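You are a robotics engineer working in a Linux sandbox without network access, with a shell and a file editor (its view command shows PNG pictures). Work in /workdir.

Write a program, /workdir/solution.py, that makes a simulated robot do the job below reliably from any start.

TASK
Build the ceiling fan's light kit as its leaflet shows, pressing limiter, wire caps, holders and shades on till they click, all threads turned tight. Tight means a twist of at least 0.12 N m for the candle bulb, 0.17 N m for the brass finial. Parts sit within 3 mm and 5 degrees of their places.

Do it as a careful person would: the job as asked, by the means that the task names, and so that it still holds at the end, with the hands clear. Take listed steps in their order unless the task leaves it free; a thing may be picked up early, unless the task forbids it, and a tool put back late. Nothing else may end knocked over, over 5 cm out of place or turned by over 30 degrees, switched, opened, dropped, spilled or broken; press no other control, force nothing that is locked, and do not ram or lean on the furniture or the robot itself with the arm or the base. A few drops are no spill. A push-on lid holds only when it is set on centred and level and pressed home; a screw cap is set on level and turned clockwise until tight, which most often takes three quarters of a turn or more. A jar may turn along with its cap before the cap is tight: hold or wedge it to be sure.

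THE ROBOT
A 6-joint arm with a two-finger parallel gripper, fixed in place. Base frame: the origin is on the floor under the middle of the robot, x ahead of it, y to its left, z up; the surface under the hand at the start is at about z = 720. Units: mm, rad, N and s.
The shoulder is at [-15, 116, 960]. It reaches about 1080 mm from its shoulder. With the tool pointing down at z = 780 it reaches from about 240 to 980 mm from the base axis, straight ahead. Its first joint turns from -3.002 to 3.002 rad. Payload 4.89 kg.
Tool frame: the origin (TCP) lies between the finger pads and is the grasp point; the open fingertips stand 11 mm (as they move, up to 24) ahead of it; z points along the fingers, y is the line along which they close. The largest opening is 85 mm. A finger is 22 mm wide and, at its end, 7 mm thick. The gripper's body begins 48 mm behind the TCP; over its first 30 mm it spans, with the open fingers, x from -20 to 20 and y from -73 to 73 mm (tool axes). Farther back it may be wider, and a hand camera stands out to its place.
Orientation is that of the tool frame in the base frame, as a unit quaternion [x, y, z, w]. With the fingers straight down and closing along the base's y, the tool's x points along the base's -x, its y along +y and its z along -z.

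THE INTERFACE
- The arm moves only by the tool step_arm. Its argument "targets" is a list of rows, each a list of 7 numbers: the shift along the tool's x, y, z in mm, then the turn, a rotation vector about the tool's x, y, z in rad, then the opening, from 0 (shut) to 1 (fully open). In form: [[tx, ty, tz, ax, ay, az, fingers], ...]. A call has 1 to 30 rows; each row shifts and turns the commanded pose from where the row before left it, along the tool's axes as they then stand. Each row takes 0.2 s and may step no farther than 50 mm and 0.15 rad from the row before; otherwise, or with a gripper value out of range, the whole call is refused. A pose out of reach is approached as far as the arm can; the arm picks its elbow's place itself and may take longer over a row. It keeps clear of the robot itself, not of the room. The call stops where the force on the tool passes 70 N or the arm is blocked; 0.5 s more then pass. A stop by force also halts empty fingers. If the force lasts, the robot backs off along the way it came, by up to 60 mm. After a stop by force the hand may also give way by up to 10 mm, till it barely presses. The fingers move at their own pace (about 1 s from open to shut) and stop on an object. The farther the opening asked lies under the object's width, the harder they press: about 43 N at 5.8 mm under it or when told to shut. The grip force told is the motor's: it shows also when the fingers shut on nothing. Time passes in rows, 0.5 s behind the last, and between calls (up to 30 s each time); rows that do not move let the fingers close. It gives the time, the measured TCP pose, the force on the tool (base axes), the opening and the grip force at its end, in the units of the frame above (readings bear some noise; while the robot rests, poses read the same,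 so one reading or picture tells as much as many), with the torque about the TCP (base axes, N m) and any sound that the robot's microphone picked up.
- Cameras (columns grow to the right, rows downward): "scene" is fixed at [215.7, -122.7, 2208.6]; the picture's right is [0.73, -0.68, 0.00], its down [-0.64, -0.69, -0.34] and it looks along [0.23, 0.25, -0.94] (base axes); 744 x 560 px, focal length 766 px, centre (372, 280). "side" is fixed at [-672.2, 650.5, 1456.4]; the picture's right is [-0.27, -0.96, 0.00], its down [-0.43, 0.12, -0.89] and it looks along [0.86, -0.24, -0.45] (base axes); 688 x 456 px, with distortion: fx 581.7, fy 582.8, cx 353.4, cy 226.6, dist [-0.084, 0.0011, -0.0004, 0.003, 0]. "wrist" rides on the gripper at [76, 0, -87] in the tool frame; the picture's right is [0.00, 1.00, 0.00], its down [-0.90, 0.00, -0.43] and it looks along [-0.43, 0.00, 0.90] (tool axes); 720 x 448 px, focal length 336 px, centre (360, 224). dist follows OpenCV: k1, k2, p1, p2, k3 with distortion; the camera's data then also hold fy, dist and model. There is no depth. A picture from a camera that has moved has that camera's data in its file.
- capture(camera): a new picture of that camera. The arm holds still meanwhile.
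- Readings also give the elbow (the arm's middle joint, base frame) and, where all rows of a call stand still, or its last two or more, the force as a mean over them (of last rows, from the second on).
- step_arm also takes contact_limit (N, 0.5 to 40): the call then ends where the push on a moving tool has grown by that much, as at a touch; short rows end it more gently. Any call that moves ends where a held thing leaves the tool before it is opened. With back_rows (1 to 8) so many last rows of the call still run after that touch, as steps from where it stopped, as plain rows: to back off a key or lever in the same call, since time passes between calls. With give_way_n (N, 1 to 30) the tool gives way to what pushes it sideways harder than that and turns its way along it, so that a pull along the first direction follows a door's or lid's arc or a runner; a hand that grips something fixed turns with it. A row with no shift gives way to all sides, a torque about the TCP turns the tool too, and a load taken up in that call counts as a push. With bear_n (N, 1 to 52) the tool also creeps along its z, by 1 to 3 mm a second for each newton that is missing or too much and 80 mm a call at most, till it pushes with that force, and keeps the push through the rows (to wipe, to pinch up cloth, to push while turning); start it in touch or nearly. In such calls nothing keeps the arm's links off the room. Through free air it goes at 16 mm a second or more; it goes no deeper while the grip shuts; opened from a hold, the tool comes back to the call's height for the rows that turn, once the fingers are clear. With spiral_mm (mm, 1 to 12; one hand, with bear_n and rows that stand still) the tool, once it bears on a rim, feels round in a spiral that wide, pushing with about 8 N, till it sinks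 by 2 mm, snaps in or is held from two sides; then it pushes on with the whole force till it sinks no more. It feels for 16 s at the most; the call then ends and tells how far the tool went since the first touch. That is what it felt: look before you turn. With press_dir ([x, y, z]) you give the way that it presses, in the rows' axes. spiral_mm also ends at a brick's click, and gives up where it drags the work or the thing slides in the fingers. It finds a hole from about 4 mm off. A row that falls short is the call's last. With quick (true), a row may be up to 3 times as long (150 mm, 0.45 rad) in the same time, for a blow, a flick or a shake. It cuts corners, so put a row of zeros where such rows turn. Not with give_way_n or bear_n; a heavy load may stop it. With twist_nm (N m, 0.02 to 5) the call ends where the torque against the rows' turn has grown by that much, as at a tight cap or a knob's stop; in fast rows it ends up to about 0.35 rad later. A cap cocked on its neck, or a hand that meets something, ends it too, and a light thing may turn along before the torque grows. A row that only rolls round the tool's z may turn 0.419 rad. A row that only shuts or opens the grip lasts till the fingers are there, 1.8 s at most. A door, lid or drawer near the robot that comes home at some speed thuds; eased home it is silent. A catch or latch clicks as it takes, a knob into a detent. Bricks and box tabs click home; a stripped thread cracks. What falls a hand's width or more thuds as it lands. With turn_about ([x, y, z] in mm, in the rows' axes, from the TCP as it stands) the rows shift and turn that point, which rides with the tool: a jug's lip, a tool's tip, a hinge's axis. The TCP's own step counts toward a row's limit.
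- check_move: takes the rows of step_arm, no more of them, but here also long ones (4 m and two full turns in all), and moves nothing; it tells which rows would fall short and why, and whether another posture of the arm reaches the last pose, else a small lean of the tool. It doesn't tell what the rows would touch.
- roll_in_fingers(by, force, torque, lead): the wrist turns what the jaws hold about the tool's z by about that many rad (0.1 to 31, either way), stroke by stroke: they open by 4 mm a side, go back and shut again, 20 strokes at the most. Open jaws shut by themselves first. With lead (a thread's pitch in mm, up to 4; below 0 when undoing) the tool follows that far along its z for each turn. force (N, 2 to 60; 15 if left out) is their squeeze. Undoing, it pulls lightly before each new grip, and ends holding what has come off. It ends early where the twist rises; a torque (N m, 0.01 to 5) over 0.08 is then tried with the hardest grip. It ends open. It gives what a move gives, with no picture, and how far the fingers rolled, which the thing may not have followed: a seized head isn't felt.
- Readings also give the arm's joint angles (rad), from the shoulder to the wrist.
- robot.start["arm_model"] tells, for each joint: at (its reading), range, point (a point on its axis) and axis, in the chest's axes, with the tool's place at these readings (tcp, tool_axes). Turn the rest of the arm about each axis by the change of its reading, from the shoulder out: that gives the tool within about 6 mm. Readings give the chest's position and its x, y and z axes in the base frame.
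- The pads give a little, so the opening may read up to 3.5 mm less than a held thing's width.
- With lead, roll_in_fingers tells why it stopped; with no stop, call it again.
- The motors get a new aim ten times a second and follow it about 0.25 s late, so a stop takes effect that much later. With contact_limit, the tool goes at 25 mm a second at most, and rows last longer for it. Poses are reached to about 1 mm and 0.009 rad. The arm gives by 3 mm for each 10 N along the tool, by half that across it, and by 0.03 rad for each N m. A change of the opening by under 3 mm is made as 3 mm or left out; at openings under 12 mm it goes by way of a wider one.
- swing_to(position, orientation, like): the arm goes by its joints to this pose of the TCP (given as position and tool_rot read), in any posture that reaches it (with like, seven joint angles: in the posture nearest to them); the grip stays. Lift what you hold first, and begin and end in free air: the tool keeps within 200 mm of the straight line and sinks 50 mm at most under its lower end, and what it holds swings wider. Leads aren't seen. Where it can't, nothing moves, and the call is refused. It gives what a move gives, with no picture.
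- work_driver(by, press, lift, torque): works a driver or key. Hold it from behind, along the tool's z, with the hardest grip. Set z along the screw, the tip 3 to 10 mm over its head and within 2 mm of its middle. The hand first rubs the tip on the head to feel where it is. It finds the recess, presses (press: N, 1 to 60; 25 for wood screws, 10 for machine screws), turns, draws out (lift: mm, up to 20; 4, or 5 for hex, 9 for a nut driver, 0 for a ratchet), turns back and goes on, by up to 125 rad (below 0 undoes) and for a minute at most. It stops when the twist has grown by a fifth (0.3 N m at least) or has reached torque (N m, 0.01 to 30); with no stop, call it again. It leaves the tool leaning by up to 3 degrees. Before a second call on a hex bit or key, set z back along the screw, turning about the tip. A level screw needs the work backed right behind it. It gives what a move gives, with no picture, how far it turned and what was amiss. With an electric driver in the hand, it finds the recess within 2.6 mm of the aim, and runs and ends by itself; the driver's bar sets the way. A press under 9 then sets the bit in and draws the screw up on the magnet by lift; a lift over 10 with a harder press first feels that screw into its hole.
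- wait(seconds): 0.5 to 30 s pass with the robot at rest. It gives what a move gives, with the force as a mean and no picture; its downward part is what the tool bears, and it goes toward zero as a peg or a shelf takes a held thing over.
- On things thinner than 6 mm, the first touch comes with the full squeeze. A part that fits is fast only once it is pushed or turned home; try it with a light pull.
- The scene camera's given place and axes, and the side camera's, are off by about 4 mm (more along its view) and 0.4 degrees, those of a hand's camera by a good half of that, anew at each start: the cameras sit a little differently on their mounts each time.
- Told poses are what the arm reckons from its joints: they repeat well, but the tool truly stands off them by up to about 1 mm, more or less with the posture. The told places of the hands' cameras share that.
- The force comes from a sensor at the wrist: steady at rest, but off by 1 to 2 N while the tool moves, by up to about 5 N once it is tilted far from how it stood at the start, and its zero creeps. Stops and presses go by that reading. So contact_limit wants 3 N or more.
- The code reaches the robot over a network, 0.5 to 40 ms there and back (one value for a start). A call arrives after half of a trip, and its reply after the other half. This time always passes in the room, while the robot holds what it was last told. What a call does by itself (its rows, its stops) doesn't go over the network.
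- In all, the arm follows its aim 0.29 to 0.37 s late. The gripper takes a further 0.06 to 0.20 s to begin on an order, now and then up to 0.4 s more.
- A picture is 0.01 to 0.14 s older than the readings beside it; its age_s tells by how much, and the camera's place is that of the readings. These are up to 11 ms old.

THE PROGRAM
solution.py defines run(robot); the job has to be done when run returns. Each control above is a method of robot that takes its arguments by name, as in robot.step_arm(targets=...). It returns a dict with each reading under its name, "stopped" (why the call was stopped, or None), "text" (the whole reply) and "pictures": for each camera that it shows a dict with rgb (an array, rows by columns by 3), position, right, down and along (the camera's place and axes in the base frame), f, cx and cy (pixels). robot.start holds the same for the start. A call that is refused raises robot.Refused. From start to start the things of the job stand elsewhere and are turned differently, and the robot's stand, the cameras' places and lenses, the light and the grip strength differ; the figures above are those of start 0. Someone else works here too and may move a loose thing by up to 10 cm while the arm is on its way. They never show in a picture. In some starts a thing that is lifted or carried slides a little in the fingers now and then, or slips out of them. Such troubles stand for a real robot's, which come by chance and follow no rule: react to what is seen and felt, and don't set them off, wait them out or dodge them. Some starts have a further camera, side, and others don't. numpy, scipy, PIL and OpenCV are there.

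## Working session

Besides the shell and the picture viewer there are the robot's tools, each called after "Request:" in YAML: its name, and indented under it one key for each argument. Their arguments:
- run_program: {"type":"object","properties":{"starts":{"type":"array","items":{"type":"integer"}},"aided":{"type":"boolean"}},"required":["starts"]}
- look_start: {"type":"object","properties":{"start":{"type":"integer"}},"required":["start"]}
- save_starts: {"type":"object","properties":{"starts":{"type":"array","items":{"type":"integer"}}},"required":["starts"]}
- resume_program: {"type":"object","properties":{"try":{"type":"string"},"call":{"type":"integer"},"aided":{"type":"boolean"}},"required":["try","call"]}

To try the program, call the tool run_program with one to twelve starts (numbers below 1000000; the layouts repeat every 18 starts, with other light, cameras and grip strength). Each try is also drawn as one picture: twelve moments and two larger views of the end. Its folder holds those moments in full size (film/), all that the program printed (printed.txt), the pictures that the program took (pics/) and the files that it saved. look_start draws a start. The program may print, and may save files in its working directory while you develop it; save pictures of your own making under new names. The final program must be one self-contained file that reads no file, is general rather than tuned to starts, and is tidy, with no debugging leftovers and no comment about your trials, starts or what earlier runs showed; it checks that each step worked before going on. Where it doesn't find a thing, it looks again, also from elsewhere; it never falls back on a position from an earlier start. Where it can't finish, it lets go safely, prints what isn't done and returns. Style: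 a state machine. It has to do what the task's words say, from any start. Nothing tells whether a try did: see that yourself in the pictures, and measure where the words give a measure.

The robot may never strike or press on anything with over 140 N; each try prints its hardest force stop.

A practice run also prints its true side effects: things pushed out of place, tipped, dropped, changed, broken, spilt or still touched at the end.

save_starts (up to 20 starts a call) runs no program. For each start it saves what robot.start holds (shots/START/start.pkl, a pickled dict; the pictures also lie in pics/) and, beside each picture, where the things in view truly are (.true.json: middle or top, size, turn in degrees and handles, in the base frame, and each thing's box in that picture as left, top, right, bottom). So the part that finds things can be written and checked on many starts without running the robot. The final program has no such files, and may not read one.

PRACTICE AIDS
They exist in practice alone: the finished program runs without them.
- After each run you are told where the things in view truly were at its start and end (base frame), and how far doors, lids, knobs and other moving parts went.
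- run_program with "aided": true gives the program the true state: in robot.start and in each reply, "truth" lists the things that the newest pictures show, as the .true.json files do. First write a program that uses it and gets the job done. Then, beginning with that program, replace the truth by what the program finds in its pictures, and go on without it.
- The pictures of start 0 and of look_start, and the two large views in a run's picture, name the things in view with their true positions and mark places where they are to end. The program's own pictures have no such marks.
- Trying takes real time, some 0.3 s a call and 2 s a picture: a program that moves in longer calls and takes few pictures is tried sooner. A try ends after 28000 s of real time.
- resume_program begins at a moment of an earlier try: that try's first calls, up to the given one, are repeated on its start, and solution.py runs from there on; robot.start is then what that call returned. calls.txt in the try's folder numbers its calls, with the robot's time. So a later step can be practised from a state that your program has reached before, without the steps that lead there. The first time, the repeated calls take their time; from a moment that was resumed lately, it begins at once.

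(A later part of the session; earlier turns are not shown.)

```bash
cd /workdir && cat src/70_job.py dev/debug.py build.sh dev/lg.sh dev/sub.py dev/rl.py
```

```text
# --------------------------------------------------------------------------------------- state machine

MOST_SETBACKS, MOST_PLANS = 8, 20


@dataclass(eq=False)
class Seat:
    """One step of the leaflet: a part of this kind at this place on the fitter."""
    kind: Kind
    place: np.ndarray
    part: Thing = None
    fixed: bool = False
    done: bool = False
    plans: int = 0
    setbacks: int = 0


class Job(Operator):
    """The states of the job. Each does one step and returns the next state."""

    def __init__(self, robot):
        super().__init__(robot)
        self.seats = []
        self.seat = Seat(FITTER, np.zeros(3))
        self.part = self.goal = self.seat_pose = None
        self.jams = 0

    def run(self):
        state = self.survey
        while state:
            try:
                state = state()
            except (Setback, self.robot.Refused) as trouble:
                print(f"{self.seat.kind.name}: {trouble}")
                self.seat.setbacks += 1
                state = self.recover if self.seat.setbacks <= MOST_SETBACKS + 3 else self.report

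    # ---- finding things

    def scan(self, shift):
        """Takes pictures all over the part of the table that the arm reaches."""
        table, views = self.world.table, []
        for row, depth in enumerate((110 + shift, 370 + shift)):
            for along in np.arange(-2, 3)[::(-1) ** row] * 240 + shift:
                target = apply(table.pose, np.array([along, depth - table.half[1], 0]))
                angles = [(tilt * DEG, bearing(-target) + shift / 150) for tilt in (13, 20, 27, 34, 41, 48)]
                if self.go_to_look(target, 440, angles):
                    views.append(self.picture())
        return views

    def circle_fitter(self):
        """Takes close pictures of the fitter from all sides."""
        target, front, views = self.world.fitter.place[:3, 3] + UP * 75, bearing(-self.world.table.pose[:3, 1]), []
        for azimuth, tilt in ((0, 40), (-70, 20), (-130, 38), (-170, 15), (130, 15), (80, 40), (0, 5)):
            angles = [(share * tilt * DEG, front + (azimuth + turn) * DEG) for share in (1, 0.6) for turn in (0, 20, -20)]
            if any(self.go_to_look(target, distance, angles) for distance in (260, 300, 350)):
                views.append(self.picture())
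        return views

    def survey(self):
        """Finds the fitter, calibrates the wrist camera on it, and then finds all else."""
        world, table = self.world, self.world.table
        world.things = []
        views = self.scan(shift=40 * self.seat.setbacks % 130)
        self.calibration.table_tint = table.tint(views)
        world.search((LEAFLET, FITTER), [Patches(view, table) for view in views], most_views=1)
        if world.missing(FITTER):
            raise Setback("it is not to be seen")
        close = self.circle_fitter()
        if len(close) < 4:
            raise Setback("it cannot be seen from enough sides")
        table.pose[2, 3] = calibrate(close, FITTER.pieces, world.fitter.place)[2, 3]
        world.things = []
        world.search(SEARCH_ORDER, [Patches(view, table) for view in views + close])
        if world.missing(FITTER):
            raise Setback("it is no longer where it was seen")
        fitter = world.fitter.place
        self.seats = [Seat(kind, place) for kind in BUILD_ORDER
                      for place in sorted(kind.mount.places, key=lambda place: -norm(apply(fitter, place)[:2]))]
        return self.search

    def search(self):
        """Looks for lost things round their last places, and for what is still missing all over the table."""
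        world = self.world
        for thing in [thing for thing in world.things if thing.lost]:
            patches = []
            for turn, tilt in ((0, 13), (80, 22), (-80, 22), (0, 40)):
                angles = [((tilt + more) * DEG, bearing(-thing.middle) + turn * DEG) for more in (0, 10, 20, 30)]
                if thing.lost and self.go_to_look(thing.place[:3, 3], 430, angles):
                    patches.append(self.look())
                    world.search([thing.kind] * thing.lost, patches)
        for shift in (0, 110):
            if any(world.missing(kind) > 0 for kind in (FITTER, self.seat.kind)) or not self.seat.plans \
                    and any(world.missing(kind) > 0 for kind in SEARCH_ORDER):
                world.search(SEARCH_ORDER, [world.review(view) for view in self.scan(shift)])
        if world.fitter.lost:
            raise Setback("the fitter is not to be seen")
        world.things = [thing for thing in world.things if not thing.lost]
        if not (world.held or self.seat.part or world.all(self.seat.kind)):
            self.seat.setbacks += MOST_SETBACKS // 2
            raise Setback("it is not to be seen")
        return self.carry if world.held else self.choose

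    # ---- moving parts

    def choose(self):
        """Decides on the next step, and on the part and the grasp for it."""
        if all(seat.done for seat in self.seats):
            return self.inspect
        self.seat = seat = next(seat for seat in self.seats if not seat.done)
        if seat.plans >= MOST_PLANS:
            return self.give_up
        seat.plans += 1
        if seat.part and not self.world.fitter.lost:
            return self.check if seat.fixed else self.screw if isinstance(seat.kind.fixing, Thread) else self.snap
        if any(thing.lost for thing in self.world.things) or not self.world.all(seat.kind):
            return self.search
        self.part, self.grasp, self.goal = next_move(self.world, self.arm.aim, seat.kind, seat.place)
        return self.fetch

    def fetch(self):
        """Comes down to the part in two stages, looking at it before each, and takes it."""
        part, grasp, rest = self.part, self.grasp, self.part.rest
        planned = self.planner().pick_pose(part, grasp)
        lead_in = -planned[:3, 2] * LEAD_IN
        self.travel(self.planner().hover(shifted(planned, lead_in)))
        for close in (False, True):
            if close:
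                self.arm.grip(grasp.opening)
                self.creep(shifted(self.planner().pick_pose(part, grasp), lead_in))
            self.look(part)
            tool = self.planner().pick_pose(part, grasp)
            change = difference(planned, tool)
            if part.lost or part.rest is not rest or norm(change[:3]) > 12 or norm(change[3:]) > 0.3 \
                    or self.planner(part).access(tool, grasp, part.kind) < -1:
                self.withdraw()
                return self.choose
        self.take(part, grasp)
        self.jams = 0
        return self.carry

    def carry(self):
        """Brings the part over its seat, and on down to just above it."""
        kind, mount = self.seat.kind, self.seat.kind.mount
        self.seat_pose = self.planner().seating(kind, self.grasp, self.seat.place) if self.goal == "seat" else None
        if self.seat_pose is None:
            return self.park
        planned = self.over_seat()
        self.travel(self.planner().hover(planned, self.load))
        self.look_at_fitter()
        self.check_way_to_seat(planned)
        self.travel(self.planner().hover(self.over_seat(), self.load))
        self.creep(self.over_seat())
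        return self.insert

    def over_seat(self):
        """The pose of the tool with the part just clear over its seat."""
        return shifted(self.world.fitter.place @ self.seat_pose @ self.grasp.tool, UP * self.seat.kind.mount.clear)

    def check_way_to_seat(self, planned):
        kind, over = self.seat.kind, self.over_seat()
        if norm(difference(planned, over)[:3]) > 25 \
                or self.planner().access(shifted(over, -UP * kind.mount.clear), self.grasp, kind, kind.mount.clear) < -2:
            raise Setback("the way to the seat is not as planned")

    def park(self):
        """Puts the part down at a free place."""
        part, handy = self.world.held, self.goal != "aside"
        new = self.planner().parking(part, self.grasp, handy) or self.planner().parking(part, self.grasp, False)
        if not new:
            raise Setback("there is no place to put the part down")
        self.travel(self.planner().hover(shifted(new.pose @ self.grasp.tool, UP * LIFT), self.load))
        self.look()
        tool = new.pose @ self.grasp.tool
        if self.planner().access(tool, self.grasp, part.kind) < -2 \
                or distances(self.planner().pieces, apply(new.pose, part.kind.outline), 10).min() < 8:
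            raise Setback("the place to put the part down is no longer free")
        self.creep(shifted(tool, UP * 12))
        if self.feel(shifted(tool, -UP * 2)) > 9:
            raise Setback("the part met something on its way down")
        self.world.things.append(new)
        self.release()
        return self.choose

    def insert(self):
        """Lines the part up with its seat by sight, and lowers it until it rests there."""
        seat, mount, fitter = self.seat, self.seat.kind.mount, self.world.fitter
        for _ in range(3):
            planned = self.arm.aim
            self.look_at_fitter()
            self.check_way_to_seat(planned)
            change = difference(planned, self.over_seat())
            self.run_through(between(planned, self.over_seat(), 5, 0.05))
            if norm(change[:3]) < 1.5 and norm(change[3:]) < 0.03:
                break
        clicks = self.arm.clicks
        if not self.lower(shifted(self.over_seat(), -UP * mount.clear), mount):
            self.jams += 1
            self.goal = "seat" if self.jams < 3 else "handy"
            raise Setback("it does not go into its seat")
        if isinstance(seat.kind.fixing, Snap) and seat.kind.fixing.held:
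            self.press(clicks)
        seat.part, seat.fixed = Thing(seat.kind, self.seat_pose), not seat.kind.fixing or self.arm.clicks > clicks
        fitter.parts.append(seat.part)
        self.release()
        return self.choose

    # ---- fastening

    def come_over(self, height, opening, closed, spare=0.0, aside=0.0):
        """Brings the upright hand over the part on its seat; returns its pose with the fingertips at this height on
        the part."""
        seat, fitter = self.seat, self.world.fitter
        point = seat.part.place[:3, 3] + unit(seat.place) * aside + UP * height
        tool = self.planner(seat.part).from_above(apply(fitter.place, point), opening, closed, spare)
        on_part = inverse(fitter.place @ seat.part.place) @ tool
        above = UP * (seat.kind.outline[:, 2].max() - height + 12)
        self.travel(self.planner().hover(tool))
        self.find_part()
        if norm(difference(tool, fitter.place @ seat.part.place @ on_part)[:2]) > 15:
            raise Setback("the fitter is not where it was")
        self.arm.grip(opening)
        self.creep(shifted(fitter.place @ seat.part.place @ on_part, above))
        self.look_at_fitter()
        tool = fitter.place @ seat.part.place @ on_part
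        self.arm.go(shifted(tool, above))
        return tool

    def find_part(self):
        """Makes sure that the part is on its seat, and notes how high it stands. Returns its pose on the fitter."""
        seat, fitter, mount = self.seat, self.world.fitter, self.seat.kind.mount
        view = self.look_at_fitter().view
        screens = self.world.screens(fitter) + fitter.without(seat.part).pieces
        guesses = [fitter.place @ frame(seat.place + UP * z, seat.part.place[:3, :3])
                   for z in np.arange(mount.home, mount.rest + mount.binds, 3.5)]
        fit = max((fit_pose([view], seat.kind.pieces, guess, ON_SEAT, screens) for guess in guesses), key=lambda fit: fit.score)
        if fit.count < 12:
            raise Setback("its seat is hidden")
        pose = inverse(fitter.place) @ fit.pose
        if fit.score < LEAST_SCORE or norm(pose[:2, 3] - seat.place[:2]) > 4:
            fitter.parts.remove(seat.part)
            seat.part = None
            raise Setback("it is not on its seat")
        seat.part.place = frame(seat.place + UP * pose[2, 3], seat.part.place[:3, :3])
        return pose

    def snap(self):
        """Presses the part on with the fingertips until it clicks."""
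        snap, clicks = self.seat.kind.fixing, self.arm.clicks
        tool = self.come_over(snap.top, snap.opening, snap.opening, aside=snap.aside)
        if self.feel(shifted(tool, -UP * 5)) > 10:
            raise Setback("it stands too high to be pressed on")
        self.seat.fixed = self.press(clicks)
        self.leave(UP * LIFT)
        if not self.seat.fixed:
            raise Setback("it did not click")
        return self.check

    def screw(self):
        """Screws the part on and turns it tight."""
        kind, thread = self.seat.kind, self.seat.kind.fixing
        tool = self.come_over(thread.tips, kind.grip.width + PLAY + 3, kind.grip.width, spare=2.0)
        if self.feel(tool, step=2.5) > 3:
            raise Setback("the fingers met something on their way round it")
        travel = kind.mount.rest - kind.mount.home
        self.seat.fixed = self.run_in(thread, travel / thread.pitch + 2.5) and self.tighten(thread)
        self.arm.grip(kind.grip.width + PLAY + 3)
        self.leave(UP * LIFT)
        if not self.seat.fixed:
            raise Setback("it is not tight")
        return self.check

    def check(self):
        """Looks whether the part sits at its place."""
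        seat = self.seat
        home = seat.place + UP * seat.kind.mount.home
        target = apply(self.world.fitter.place, seat.part.middle)
        if seat.setbacks or norm((self.arm.pose[:3, 3] - target)[:2]) > 40:
            self.go_to_look(target, 280, [(tilt * DEG, bearing(-target)) for tilt in (20, 10, 30)])
        self.arm.grip(FULL_OPENING)
        pose = self.find_part()
        if norm(pose[:3, 3] - home) > 3.5 or angle_between(pose[:3, 2], UP) > 5 * DEG:
            seat.fixed = not seat.kind.fixing
            raise Setback("it does not sit at its place")
        seat.part.place, seat.done = frame(home, seat.part.place[:3, :3]), True
        return self.choose

    # ---- trouble and the end

    def withdraw(self):
        """Backs off to where the hand can travel."""
        if self.planner().rise_needed(self.arm.aim, self.load) > 0:
            self.leave(UP * LIFT * 2 if self.world.held else -self.arm.aim[:3, 2] * LEAD_IN)

    def recover(self):
        self.withdraw()
        if self.seat.setbacks > MOST_SETBACKS:
            return self.give_up
        if not self.seats:
            return self.survey
        if self.world.held:
            return self.search if self.world.fitter.lost else self.carry
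        return self.choose

    def give_up(self):
        if self.world.held:
            self.goal = "aside"
            self.park()
        return self.report

    def inspect(self):
        """Leaves the hand clear above the finished kit."""
        target = self.world.fitter.place[:3, 3] + UP * 120
        self.go_to_look(target, 380, [(tilt * DEG, bearing(-target)) for tilt in (25, 13)])
        self.look(self.world.fitter)
        return self.report

    def report(self):
        undone = [seat.kind.name for seat in self.seats if not seat.done] if self.seats else ["all of the kit"]
        print("Not done: " + ", ".join(undone) if undone else "The light kit is built.")


def run(robot):
    Job(robot).run()


# ======== dev only
import pickle,time as _time,os
np.set_printoptions(precision=1,suppress=True,linewidth=200)
LOG=open('log.txt','w'); _T0=_time.time(); CUR={'n':0,'job':None,'calls':0}
def log(*a):
    j=CUR['job']; print(f"[{j.arm.reading.get('time',0):.0f}s c{CUR['calls']} p{CUR['n']}]" if j else '',*a,file=LOG,flush=True)
def d6(c): return np.array2string(np.r_[c[:3],c[3:]/DEG])
def snapshot(j):
    th=lambda t:dict(kind=t.kind.name,place=t.place,rest=t.rest,parts=[th(p) for p in t.parts],seen=t.seen_from,lost=t.lost)
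    w=j.world
    return dict(table=(w.table.pose,w.table.half),things=[th(t) for t in w.things],held=w.held and th(w.held),grasp=j.grasp and (j.grasp.tool,j.grasp.width),cal=dict(vars(j.calibration),told_mounts=[j.calibration.told_mount]),
                seats=[(s.kind.name,s.place,s.part is not None,s.done,s.fixed) for s in j.seats],aim=j.arm.aim,width=j.arm.width)
def restore(j,d):
    KN={k.name:k for k in SEARCH_ORDER}
    def th(t):
        k=KN[t['kind']]; r=next((r for r in list(k.rests)+[IN_RACK] if np.allclose(r,t['rest'])),t['rest'])
        return Thing(k,t['place'],r,[th(p) for p in t['parts']],t['seen'],t['lost'])
    w=j.world; w.table.pose,w.table.half=d['table']; w.things=[th(t) for t in d['things']]; vars(j.calibration).update(d['cal']); w.held=d['held'] and th(d['held']); j.grasp=d['grasp'] and Grasp(*d['grasp'])
    j.seats=[Seat(KN[n],p,None,x[0] if x else f,f) for n,p,h,f,*x in d['seats']]
    for s,(n,p,h,f,*x) in zip(j.seats,d['seats']):
        if h: s.part=next(q for q in w.fitter.parts if q.kind is s.kind and norm(q.place[:2,3]-p[:2])<1)
class Spy:
    def __init__(s,r): s.r=r; s.start=r.start; s.Refused=r.Refused
    def __getattr__(s,name):
        def call(**k):
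            r=getattr(s.r,name)(**k); CUR['calls']+=1
            if name!='capture': CUR['move']=CUR['calls']; CUR.setdefault('tw',[]).append(r['wrist_torque'][2])
            if name!='capture' and (r.get('stopped') or 'heard' in r['text'] or name=='roll_in_fingers' or 'bear_n' in k):
                extra=[l for l in r['text'].split('\n') if not l.startswith(('time','position','tool_rot','force','wrist_torque','opening','grip_force','joint angles','elbow','chest','joints allow','truth','mean force'))]
                log('  ',name,{a:b for a,b in k.items() if a not in('targets','press_dir')},r['position'],'F',r['force'],'o',r['opening'],' | '.join(extra).replace("the commanded pose now lies on the row's line, as far along as the tool got",'')[:260])
            if name=='capture': CUR['pic']=r['pictures']['wrist']; CUR['truth']=r.get('truth')
            return r
        return call
def wrap(cls,name,after=None,before=None):
    f=getattr(cls,name)
    def g(self,*a,**k):
        b=before(self,*a,**k) if before else None
        r=f(self,*a,**k)
        if after: after(self,r,b,*a,**k)
        return r
    g.__name__=name; setattr(cls,name,g)
LIMIT,MAXSET=9999,99
class DevStop(BaseException): pass
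def _state(name):
    def before(j):
        log(name.upper(),j.seat.kind.name,f'real {_time.time()-_T0:.0f}s')
        if _time.time()-_T0>LIMIT or j.seat.setbacks>MAXSET: log('DEV STOP'); raise DevStop
        if name=='choose': pickle.dump(snapshot(j),open(f"state_{CUR['move']}.pkl",'wb'))
    wrap(Job,name,before=before)
for _n in 'survey search choose fetch carry park insert snap screw check recover give_up inspect'.split(): _state(_n)
wrap(Job,'choose',after=lambda j,r,b:r.__name__=='fetch' and log('   plan',j.part.kind.name,j.part.middle,j.goal,'w',round(j.grasp.width),'lean',round(angle_between((j.part.pose@j.grasp.tool)[:3,2],-UP)/DEG)))
def _pic(j,view,b):
    os.makedirs('d',exist_ok=True); CUR['n']+=1; p=dict(CUR['pic']); p['rgb']=cv2.imencode('.png',p['rgb'])[1]
    pickle.dump(dict(pic=p,tool=j.arm.pose,opening=j.arm.opening,truth=CUR['truth'],state=snapshot(j),before=b),open(f"d/{CUR['n']:03d}.pkl",'wb'))
wrap(Operator,'picture',after=_pic,before=lambda j:j.grasp and j.grasp.tool)
_fit=fit_pose; FITS=[]
def fit_pose(*a,**k):
    f=_fit(*a,**k); FITS.append(f); return f
TN={'finial':'brass finial','fitter':'fan light fitter','cover':'hub cover','holder':'shade holder','bulb':'candle bulb','shade':'glass shade','wire cap':'wire cap'}
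def vs_truth(kind,pose,R=np.eye(3)):
    m=apply(pose,kind.middle); c=[t for t in CUR.get('truth') or [] if t['name']==TN.get(kind.name)]
    if not c: return ''
    t=min(c,key=lambda t:norm(t['centre']-m)); return f"truth-est {(t['centre']-m)@R} tilt {t['tilt']}/{angle_between(pose[:3,2],UP)/DEG:.0f}"
def _mg(j,r,old,view):
    t=view.tool; a,b=inverse(old),inverse(j.grasp.tool)
    log('   in hand: origin moved (tool axes)',d6(difference(a,b)),'scores',np.array([f.score*100 for f in FITS]).round().astype(int),FITS[0].count,vs_truth(j.world.held.kind,t@b,t[:3,:3]))
wrap(Operator,'measure_grasp',before=lambda j,v:(FITS.clear(),j.grasp.tool)[1],after=_mg)
def _rv(w,r,old,view,wanted=None):
    if wanted in old: log('   saw',wanted.kind.name,'LOST' if wanted.lost else d6(difference(old[wanted][0],wanted.place)),getattr(wanted,'_s',''),vs_truth(wanted.kind,wanted.pose))
    for t in w.things:
        if t not in old: log('   NEW',t.kind.name,t.middle)
        elif t is not wanted and (t.lost!=old[t][2] or norm(t.middle-old[t][1])>6): log('   other',t.kind.name,'LOST' if t.lost else 'moved',old[t][1],t.middle,getattr(t,'_s',''))
wrap(World,'review',before=lambda w,v,wanted=None:{t:(t.place,t.middle,t.lost) for t in w.things},after=_rv)
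def _ms(w,r,b,guesses,*a,**k):
    f=max(FITS,key=lambda f:f.score); guesses[0]._s=f'score {f.score:.2f} n{f.count}'
wrap(World,'measure',before=lambda *a,**k:FITS.clear(),after=_ms)
wrap(Operator,'feel',after=lambda j,r,b,*a,**k:log('   feel short',round(r,1),'F',j.arm.reading['force']))
_ti=Operator.tighten
def _tighten(j,thread):
    CUR['tw']=[]; r=_ti(j,thread); log('   twists',CUR['tw'],r); return r
Operator.tighten=_tighten
_leave=Operator.leave
def _lv(j,step):
    if j.world.held and j.world.held is not CUR.get('ref') and BIAS:
        CUR['ref']=j.world.held; g=j.grasp; j.arm.follow([],rest=1); v=j.picture(); j.grasp=g; v.hand=v.hand[:11]; t=v.tool; k=j.world.held.kind
        f=_fit([v],placed(k.pieces,inverse(g.tool)),t,(3,1,3,.02,.06,.05),placed(finger_model(j.arm.opening-2.5),t),along=t[:3,:3]); m=apply(inverse(g.tool),k.middle)
        log('   BIAS at grip: middle',apply(inverse(t)@f.pose,m)-m,'turn',difference(np.eye(4),inverse(t)@f.pose)[3:]/DEG,'expected middle',m,'opening',j.arm.opening,round(f.score,2))
    if not j.world.held: CUR['ref']=None
    _leave(j,step)
Operator.leave=_lv; BIAS=True
_rt=Operator.run_through
def _run_through(j,poses,rest=1):
    try: _rt(j,poses,rest)
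    except Setback:
        log('   residual',d6(difference(j.arm.pose,poses[-1])),'goal',poses[-1][:3,3],np.round(solve_arm([poses[-1]])[0][0],2).tolist(),j.arm.reading['text'].replace('\n',' | ')[:900]); raise
Operator.run_through=_run_through
_fp=Job.find_part
def _find(j):
    s=j.seat
    try: return _fp(j)
    finally:
        n=len(np.arange(s.kind.mount.home,s.kind.mount.rest+s.kind.mount.binds,3.5)); f=max(FITS[-n:],key=lambda f:f.score); p=inverse(j.world.fitter.place)@f.pose
        log('   part off home',p[:3,3]-s.place-UP*s.kind.mount.home,'tilt',round(angle_between(p[:3,2],UP)/DEG,1),[round(float(f.score),2) for f in FITS[-n:]],f.count,vs_truth(s.kind,f.pose))
Job.find_part=_find
_print=print
def print(*a,**k):
    _print(*a,**k)
    if 'file' not in k: log('!!',*a)
RESUME=None
def run(robot):
    start=robot.start
    if RESUME:
        d=pickle.loads(RESUME); j=Job.__new__(Job); j.robot=Spy(robot); j.arm=Arm(j.robot); j.calibration=Calibration(); j.world=World(Table.__new__(Table)); j.grasp=None
        j.seat=Seat(FITTER,np.zeros(3)); j.part=j.goal=j.seat_pose=None; j.clicks=j.jams=0; restore(j,d); j.arm.aim=d['aim']; j.survey=j.choose; CUR['calls']=CUR['move']=RESUME_CALL
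    else: j=Job(Spy(robot))
    CUR['job']=j
    try: j.run()
    except DevStop: _print('dev stop')
    log('END real',round(_time.time()-_T0))
#!/bin/bash
# build.sh            -> final program
# build.sh dev [state.pkl] [extra.py] -> with logging (and a saved state to resume from)
cd /workdir; cat src/*.py > solution.py
if [ "$1" = dev ]; then
  cat dev/debug.py >> solution.py
  if [ -n "$2" ] && [ "$2" != - ]; then python3 -c "
import sys,re; f=sys.argv[1]; print('RESUME='+repr(open(f,'rb').read())); print('RESUME_CALL='+re.search(r'state_(\d+)',f).group(1))" $2 >> solution.py; fi
  if [ -n "$3" ]; then cat $3 >> solution.py; fi
fi
python3 -m py_compile solution.py && wc -l solution.py
#!/bin/bash
# compact log: lg.sh run [from] [to]
cat /workdir/runs/$1*/log.txt | sed -n "${2:-1},${3:-9999}p" | grep -vE "CHOOSE|contact_limit" | sed -E 's/ real [0-9]+s//; s/origin moved \(tool axes\) //; s/scores \[ *([0-9]+)[ 0-9]*\]/s\1/; s/ +/ /g; s/\[ /[/g; s/ \]/]/g; s/step_arm //; s/truth-est/te/; s/-0\.([] ])/0\1/g; s/^\[[0-9]+s (c[0-9]+ p[0-9]+)\]/\1/; s/expected middle/exp/' | cut -c1-${W:-170}
def sub(f,a,b,n=1):
    f='/workdir/'+f; s=open(f).read(); assert s.count(a)>=1,(f,a); open(f,'w').write(s.replace(a,b) if n==0 else s.replace(a,b,n))
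def between(f,a,b,new):
    f='/workdir/'+f; s=open(f).read(); i=s.index(a); j=s.index(b,i+1) if b else len(s); open(f,'w').write(s[:i]+new+s[j:])
exec(open('/workdir/dev/dlib.py').read())
KN={k.name:k for k in SEARCH_ORDER}
def th(t):
    k=KN[t['kind']]; r=next((r for r in list(k.rests)+[IN_RACK] if np.allclose(r,t['rest'])),t['rest'])
    return Thing(k,t['place'],r,[th(p) for p in t['parts']],t['seen'],t['lost'])
def world_of(s):
    w=World(Table.__new__(Table)); w.table.pose,w.table.half=s['table']; w.things=[th(t) for t in s['things']]; w.held=s['held'] and th(s['held']); return w
def pic(run,n):
    run=glob.glob(f'/workdir/runs/{run}*')[0]
    d=pickle.load(open(f'{run}/d/{n:03d}.pkl','rb')); s=d['state']; cal=Calibration(); vars(cal).update(s['cal'])
    p=dict(d['pic']); p['rgb']=cv2.imdecode(p['rgb'],-1); v=View(p,cal,d['opening']); w=world_of(s)
    g=s['grasp'] and Grasp(*s['grasp']); return v,w,g,d
def zoomed(v,items,centre,half=60,scale=4,screens=()):
    c=np.round(v.project(centre)).astype(int); x0,y0=np.clip(c-half,0,v.size-2*half)
    crop=(x0,y0,x0+2*half,y0+2*half)
    return overlay(v,items,scale,screens,crop)
```

```bash
cd /workdir
cat dev/dlib.py dev/t9.py dev/t7.py; cat dev/e31.py; dev/lg.sh 030 | tail -60
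```

```text
import pickle,glob,sys,time,os
for f in sorted(glob.glob('/workdir/src/[1-9]*.py')): exec(compile(open(f).read(),f,'exec'))
def load(s,run='023'):
    d=pickle.load(open(f'/workdir/runs/{run}_start{s}/survey.pkl','rb')); cal=Calibration()
    for p in d['pics']: cal.told_mounts.append(inverse(p['tool'])@camera_pose(p))
    V=[View(p,cal,p['opening']) for p in d['pics']]
    for v,p in zip(V,d['pics']): v.tag=p['tag']
    T={(t['name'],tuple(t['centre'])):t for p in d['pics'] for t in p['truth']}
    return d,V,list(T.values())
def overlay(view,items,scale=2,screens=(),crop=None):
    im=cv2.resize(view.rgb[...,::-1],None,fx=scale,fy=scale,interpolation=cv2.INTER_CUBIC)
    for pieces,pose in items:
        t=Trace(view,pieces,pose,screens)
        if not len(t): continue
        px,n=t.drawn(pose); o,w=t.match(pose,2.0); g=w*np.exp(-(o/0.9)**2)
        for q,a in zip(px,g): cv2.circle(im,tuple(np.round((q+0.5)*scale*4-2).astype(int)),4,(0,255,0) if a>0.4 else (0,0,255),-1,cv2.LINE_AA,2)
    if crop is not None: im=im[crop[1]*scale:crop[3]*scale,crop[0]*scale:crop[2]*scale]
    return im
def tile(ims,cols,name='/workdir/v/m.png'):
    h=max(i.shape[0] for i in ims); w=max(i.shape[1] for i in ims); out=np.zeros((h*((len(ims)+cols-1)//cols),w*cols,3),np.uint8)
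    for k,i in enumerate(ims): out[k//cols*h:k//cols*h+i.shape[0],k%cols*w:k%cols*w+i.shape[1]]=i
    cv2.imwrite(name,out)

np.set_printoptions(precision=2,suppress=True,linewidth=160)
NAMES={'fan light fitter':FITTER,'hub cover':COVER,'shade holder':HOLDER,'candle bulb':BULB,'glass shade':SHADE,'wire cap':CAP}
def loadcal(s):
    d,V,T=load(s); c=V[0].calibration; c.correction,c.zoom,P=pickle.load(open('/workdir/dev/cals.pkl','rb'))[s]
    table=Table(View(d['scene'])); table.pose[2,3]=P[2,3]
    A=[]
    for v in V[:10]:
        g=table.grid(20).reshape(-1,3); g=g[v.shows(g)]; A.append(chroma(v.sample(v.smooth,v.project(g)[None])[0]))
    c.table_tint=np.median(np.concatenate(A),0)
    return d,V,T,table,P
exec(open('dev/dlib.py').read())
WS=pickle.load(open('dev/worlds.pkl','rb')); KN={k.name:k for k in SEARCH_ORDER}
def world(s):
    table=Table.__new__(Table); table.pose,table.half,L=WS[s]; W=World(table); W.things=[Thing(KN[n],p,r) for n,p,r in L]; return W
def dry(W,s,brief=False):
    pose=frame((400,350,1050),pointing_down(np.pi)); log=[]; T0=time.time()
    for kind in BUILD_ORDER:
        F=W.fitter
        for place in sorted(kind.mount.places,key=lambda p:-norm(apply(F.place,p)[:2])):
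            for attempt in range(5):
                t0=time.time(); stage='plan'
                try:
                    th,g,goal=next_move(W,pose,kind,place); k=th.kind
                    P=Planner(W,pose,th); tool=P.pick_pose(th,g); r1=P.access(tool,g,k); stage='to pick'
                    Planner(W,pose).path(P.way_out(tool,-tool[:3,2]*LEAD_IN)[-1],85); pose=P.way_out(tool,UP*25,g.load(k))[-1]; W.things.remove(th); P=Planner(W,pose)
                    lean=int(round(angle_between(tool[:3,2],-UP)/DEG)); slow=lambda:'!%ds'%(time.time()-t0) if time.time()-t0>6 else ''; stage='carry'
                    if goal=='seat':
                        t2=F.place@P.seating(kind,g,place)@g.tool; r2=P.access(t2,g,kind,kind.mount.clear)
                        P.path(P.way_out(t2,UP*kind.mount.clear,g.load(kind))[-1],g.width,g.load(kind)); pose=P.way_out(t2,-t2[:3,2]*LEAD_IN)[-1]; stage='fix'
                        F.parts.append(Thing(kind,frame(place+UP*kind.mount.home))); fx=kind.fixing
                        if isinstance(fx,Snap) and not fx.held: pose=Planner(W,pose).hover(P.from_above(apply(F.place,place+UP*(kind.mount.rest+fx.top)),fx.opening,fx.opening))
                        if isinstance(fx,Thread): pose=Planner(W,pose).hover(P.from_above(apply(F.place,place+UP*(kind.mount.rest+fx.tips)),g.opening,g.width,2.0))
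                        if not brief or min(r1,r2)<1.5 or slow(): log.append(f'{kind.name[-4:]}{lean}'+(f'({r1:.0f},{r2:.0f})' if min(r1,r2)<4 else '')+slow())
                        break
                    new=P.parking(th,g,goal=='handy'); t2=new.pose@g.tool; P.path(P.way_out(t2,UP*25,g.load(k))[-1],g.width,g.load(k)); pose=P.way_out(t2,-t2[:3,2]*LEAD_IN)[-1]
                    W.things.append(new); log.append(f'[{goal[0]} {k.name[-4:]}{lean} w{g.width:.0f} r{r1:.0f} {norm(new.middle-th.middle):.0f}]'+slow())
                except Setback as e:
                    log.append(f'SETBACK {kind.name} {stage} {e} '+str([int(norm(t.middle[:2])) for t in W.all(kind)])); break
            else: log.append('SETBACK loop '+kind.name)
    print(s,round(time.time()-T0),*log,flush=True)
if __name__=='__main__':
    for s in map(int,sys.argv[1:]): dry(world(s),s,True)
exec(open('dev/dlib.py').read())
OUT={}
for s in map(int,sys.argv[1:]):
    d,V,T=load(s); t0=time.time(); table=Table(View(d['scene'])); cal=V[0].calibration; S=[v for v in V if v.tag=='survey']; cal.table_tint=table.tint(S)
    W=World(table); PP=[Patches(v,table) for v in S]; W.search([LEAFLET,FITTER],PP,most_views=1); a=[t.kind.name for t in W.things]
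    F=W.fitter; C=[v for v in V if v.tag=='cal']; F.place=calibrate(C,F.model,F.place); table.pose[2,3]=F.place[2,3]
    W.things=[]; PP=[Patches(v,table) for v in V]; W.search(SEARCH_ORDER,PP)
    err=[min([norm(np.array(t['centre'][:2])-x.middle[:2]) for x in W.all(NAMES[t['name']])] or [999]) for t in T]
    yaw=[t['yaw'] for t in T if 'fitter' in t['name']][0]
    print(s,a,'missing',[(k.name,W.missing(k)) for k in SEARCH_ORDER if W.missing(k)],'maxerr',round(max(err),1),'yaw',round(bearing(W.fitter.place[:3,0])/DEG-yaw,1),'up',[t.kind.name for t in W.things if t.upright and t.kind.grip and t.kind.grip.leans],round(time.time()-t0,1))
    OUT[s]=(table.pose,table.half,[(t.kind.name,t.place,t.rest) for t in W.things])
    t0=time.time(); before=[t.middle for t in W.things]
    for i,v in enumerate(V):
        W.review(v); l=[t.kind.name for t in W.things if t.lost]
        if l: print('   lost',i,l)
    print('   review',round((time.time()-t0)/len(V),2),'moved',round(max(norm(a-t.middle) for a,t in zip(before,W.things)),1),len(W.things))
pickle.dump(OUT,open('dev/worlds.pkl','wb'))

G=np.array([[0.5036100501456364, -0.789290394530802, -0.35127993181182593, 42.357004320820806], [-0.8638942813057613, -0.4638333049905102, -0.19632966130664736, 24.734175801705533], [-0.007974215918298354, 0.40234231480543114, -0.9154545721102143, 93.41605999475098], [0.0, 0.0, 0.0, 1.0]]); F=np.array([[0.7292481637053638, 0.6842300274509551, 0.005136659110726142, 509.6965142278676], [-0.6842456103313881, 0.7292483542397844, 0.0021869112446313357, 302.8507760437497], [-0.0022495498618409324, -0.005109537457617109, 0.9999844159547627, 720.6578123689933], [0.0, 0.0, 0.0, 1.0]])
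def run(robot):
    np.set_printoptions(precision=1,suppress=True,linewidth=200)
    arm=Arm(robot); arm.width=0; out=open('log.txt','w'); P0=arm.pose@inverse(G); z0=F[2,3]
    def at(z,yaw=0,dx=0,dy=0): return frame((P0[0,3]+dx,P0[1,3]+dy,z0+z),spin(UP*yaw*DEG)@P0[:3,:3])@G
    def z(): return (arm.pose@inverse(G))[2,3]-z0
    def tr(): return [(t['name'][:7],t['centre'],t['tilt'],t['yaw']) for t in robot.capture(camera='wrist')['truth'] if t['name'] in('shade holder','glass shade') and norm(np.array(t['centre'][:2])-(620,305))<30]
    print(P0[:3,3],tr(),file=out,flush=True)
    arm.go(at(90),step=5,contact_limit=4); print('down',z(),arm.reading['force'],file=out,flush=True)
    def pr(tag,t=False): r=arm.reading; P=arm.pose@inverse(G); print(tag,'z %.1f'%z(),P[:2,3]-P0[:2,3],r['force'],r['wrist_torque'],r['opening'],tr() if t else '',r['text'].partition('heard')[2][:12],r['stopped'] and 'STOP',file=out,flush=True)
    yaw,dx,dy=CASE
    arm.go(at(88,yaw,dx,dy),step=5,rest=1); pr('over',True)
    for zz in np.arange(86,69,-1.0):
        arm.follow([at(zz,yaw,dx,dy)]); pr(zz)
        if arm.reading['force'][2]>9: break
    pr('end',True)
    arm.follow([arm.pose]); arm.grip(17); pr('released',True)
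    arm.go(shifted(arm.aim,-arm.aim[:3,2]*35),step=10); arm.go(shifted(arm.aim,UP*40)); pr('away',True)
    arm.width=85; x=arm.pose[:3,0]; top=frame((P0[0,3]+dx,P0[1,3]+dy,z0+71+94.7+11+60),axes(-UP,x)); arm.go(top,rest=2); pr('top',True)
    arm.go(shifted(top,-UP*66),step=2,contact_limit=4); print('touch',arm.pose[2,3]-z0-11-94.7,file=out)
    for f in (12,24,32,39,45):
        arm.follow([],rest=5,bear_n=f); arm.aim=shifted(arm.pose,-UP*f*.3); print(f,arm.pose[2,3]-z0-11-94.7,arm.reading['force'],arm.reading['text'].partition('heard')[2][:12],tr(),file=out)
        if 'snap' in arm.reading['text']: break
    arm.go(shifted(arm.pose,UP*40),step=10); pr('fin',True)
c694 p85 in hand: [-0.2 0.1 0.2 -0.1 -0.2 0.1] s55 101 te [0.7 -0.5 0.2] tilt 2/0
c694 p86 saw fitter [-0.3 -0.3 0.2 0 0. 0.2] score 0.44 n1090 te [-0.5 -0.3 -2.1] tilt 0/0
c697 p86 feel short 1.6 F [0.6, -1.6, -1.4]
c699 p86 SCREW bulb
c701 p87 saw fitter [0.9 -0.5 -0.7 -0.1 -0.3 0.1] score 0.55 n994 te [-1. 0.1 -1.4] tilt 0/0
c701 p87 part off home [0. -0.2 4.5] tilt 1.3 [0.6, 0.66, 0.63, 0.61] 92 te [-1.7 0.6 2.1] tilt 0/1
c704 p88 saw fitter [0.2 0.8 -0.5 0.2 0.4 0.2] score 0.61 n763 te [-1.7 -0.5 -0.8] tilt 0/0
c706 p88 feel short 1.0 F [0.3, -0.3, -0.3]
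c707 p88 roll_in_fingers {'by': 12.566370614359172, 'force': 15, 'torque': 0.08, 'lead': 2.5} [398.1, 299.0, 864.2] F [-0.1, -0.2, -0.7] o 46.5 fingers rolled: 12.566 | s
c708 p88 roll_in_fingers {'by': 12.566370614359172, 'force': 15, 'torque': 0.08, 'lead': 2.5} [398.9, 299.1, 862.6] F [0.0, -0.1, -0.9] o 47.6 fingers rolled: 5.48 | stro
c711 p88 {'bear_n': 15} [398.9, 299.1, 862.7] F [-3.6, -1.5, 15.3] o 32.5 
c718 p88 twists [-0.01, 0.0, -0.02, 0.13, 0.14, 0.16, 0.16, 0.18, 0.18, 0.17] True
c720 p88 CHECK bulb
c723 p89 saw fitter [-0.1 -0.6 0.7 0 -0.6 -0.4] score 0.60 n978 te [-1.8 0. -1.5] tilt 0/1
c723 p89 part off home [0 0. -0.2] tilt 0.5 [0.83, 0.81, 0.74, 0.65] 56 te [-0.5 -0.3 0.2] tilt 0/1
c723 p89 plan shade [285.1 403.6 768.5] seat w 6 lean 24
c723 p89 FETCH shade
c725 p90 saw shade [0.4 -0.1 0.1 0 -0.2 0] score 0.78 n284 te [-1.3 -0.5 -0.6] tilt 0/0
c728 p91 saw shade [-0.1 0. -0.3 -0.1 -0.1 -1.3] score 0.75 n369 te [-1.2 -0.6 -0.3] tilt 0/0
c730 p91 feel short 0.8 F [0.4, 0.0, 0.9]
c733 p91 in hand: [0.1 -0.7 0.2 -0.4 0.3 -0.1] s75 345 te [0.8 0.7 1.1] tilt 1/0
c733 p92 BIAS at grip: middle [-0.1 -1. 0.] turn [-0.4 0.3 -0.1] exp [0.4 27.7 61.3] opening 3.1 0.75
c734 p92 CARRY shade
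c736 p92 in hand: [0.1 -0.7 0.3 -0.4 0.2 0.2] s66 365 te [-0.7 -0.6 0.3] tilt 0/1
c736 p93 saw fitter [-1.8 -0.3 -0.6 -0.2 0.8 -0.2] score 0.63 n401 te [-1.1 0 -0.9] tilt 0/0
c738 p93 INSERT shade
c739 p93 in hand: [0.1 -0.1 -0.1 0. 0. 0] s66 366 te [-0.2 0. 0.4] tilt 0/0
c739 p94 saw fitter [0.4 0.4 0.1 0.1 0 0] score 0.64 n362 te [-1.4 -0.3 -1.] tilt 0/0
c743 p94 feel short 13.0 F [0.2, -0.6, -0.1]
c744 p94 {'bear_n': 11} [633.2, 355.4, 894.1] F [1.3, 1.1, 9.0] o 3.1 
c745 p94 !! shade: it does not go into its seat
c745 p94 RECOVER shade
c746 p94 {} [631.9, 353.8, 1006.1] F [-0.4, -0.6, -1.4] o 3.1 heard: pop
c746 p94 CARRY shade
c748 p94 in hand: [0.6 0.1 0.1 0. 0.3 0.2] s66 363 te [-0.4 -0.6 0.7] tilt 0/0
c748 p95 saw fitter [-0.2 0.6 -0.3 0 0 -0.5] score 0.50 n406 te [-1.1 0.1 -0.7] tilt 0/0
c750 p95 INSERT shade
c751 p95 in hand: [0.1 -0.2 -0.3 0.1 0. 0] s67 363 te [-0.3 -0.1 0.3] tilt 0/0
c751 p96 saw fitter [0.3 0. 0.1 0. -0.2 0.1] score 0.47 n364 te [-1.2 0.1 -0.8] tilt 0/0
c755 p96 feel short 15.9 F [0.1, -0.5, 0.3]
c756 p96 {'bear_n': 11} [634.1, 355.2, 895.1] F [0.7, 1.5, 7.8] o 3.1 
c757 p96 !! shade: it does not go into its seat
c757 p96 RECOVER shade
c758 p96 CARRY shade
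c760 p96 in hand: [-0.1 0.2 0.3 -0.1 -0.1 0.] s66 364 te [-0.2 -0.8 -0.2] tilt 1/1
c760 p97 saw fitter [-0.3 -0.4 -0.1 -0.1 0.1 -0.1] score 0.50 n431 te [-1.1 0.5 -0.7] tilt 0/0
c762 p97 INSERT shade
c763 p97 in hand: [0.1 -0.1 -0.1 0. 0. 0.] s66 363 te [-0.7 0.2 0.1] tilt 1/1
c763 p98 saw fitter [-4.4 -0.2 -0.2 -0.7 0 -1.5] score 0.53 n368 te [3.3 -0.2 -0.5] tilt 0/1
c765 p98 in hand: [-0.1 0.1 0.2 0 0 0.] s66 364 te [-0.1 0.2 0.7] tilt 1/1
c765 p99 saw fitter [-0.1 0.1 0.2 0.2 0.2 -0.1] score 0.52 n380 te [3.1 -0.1 -0.7] tilt 0/1
c769 p99 feel short 21.0 F [0.1, -0.1, 0.6]
c770 p99 {'bear_n': 11} [632.3, 352.8, 900.8] F [-1.2, 1.9, 9.3] o 3.1 
c774 p99 feel short 21.3 F [3.6, 0.5, -0.9]
c775 p99 {'bear_n': 11} [630.8, 352.5, 901.2] F [3.2, 0.9, 10.2] o 3.1 
c779 p99 feel short 21.5 F [1.4, 1.6, -0.4]
c779 p99 !! shade: it does not go into its seat
c779 p99 RECOVER shade
c779 p99 DEV STOP
c779 p99 END real 1414
```

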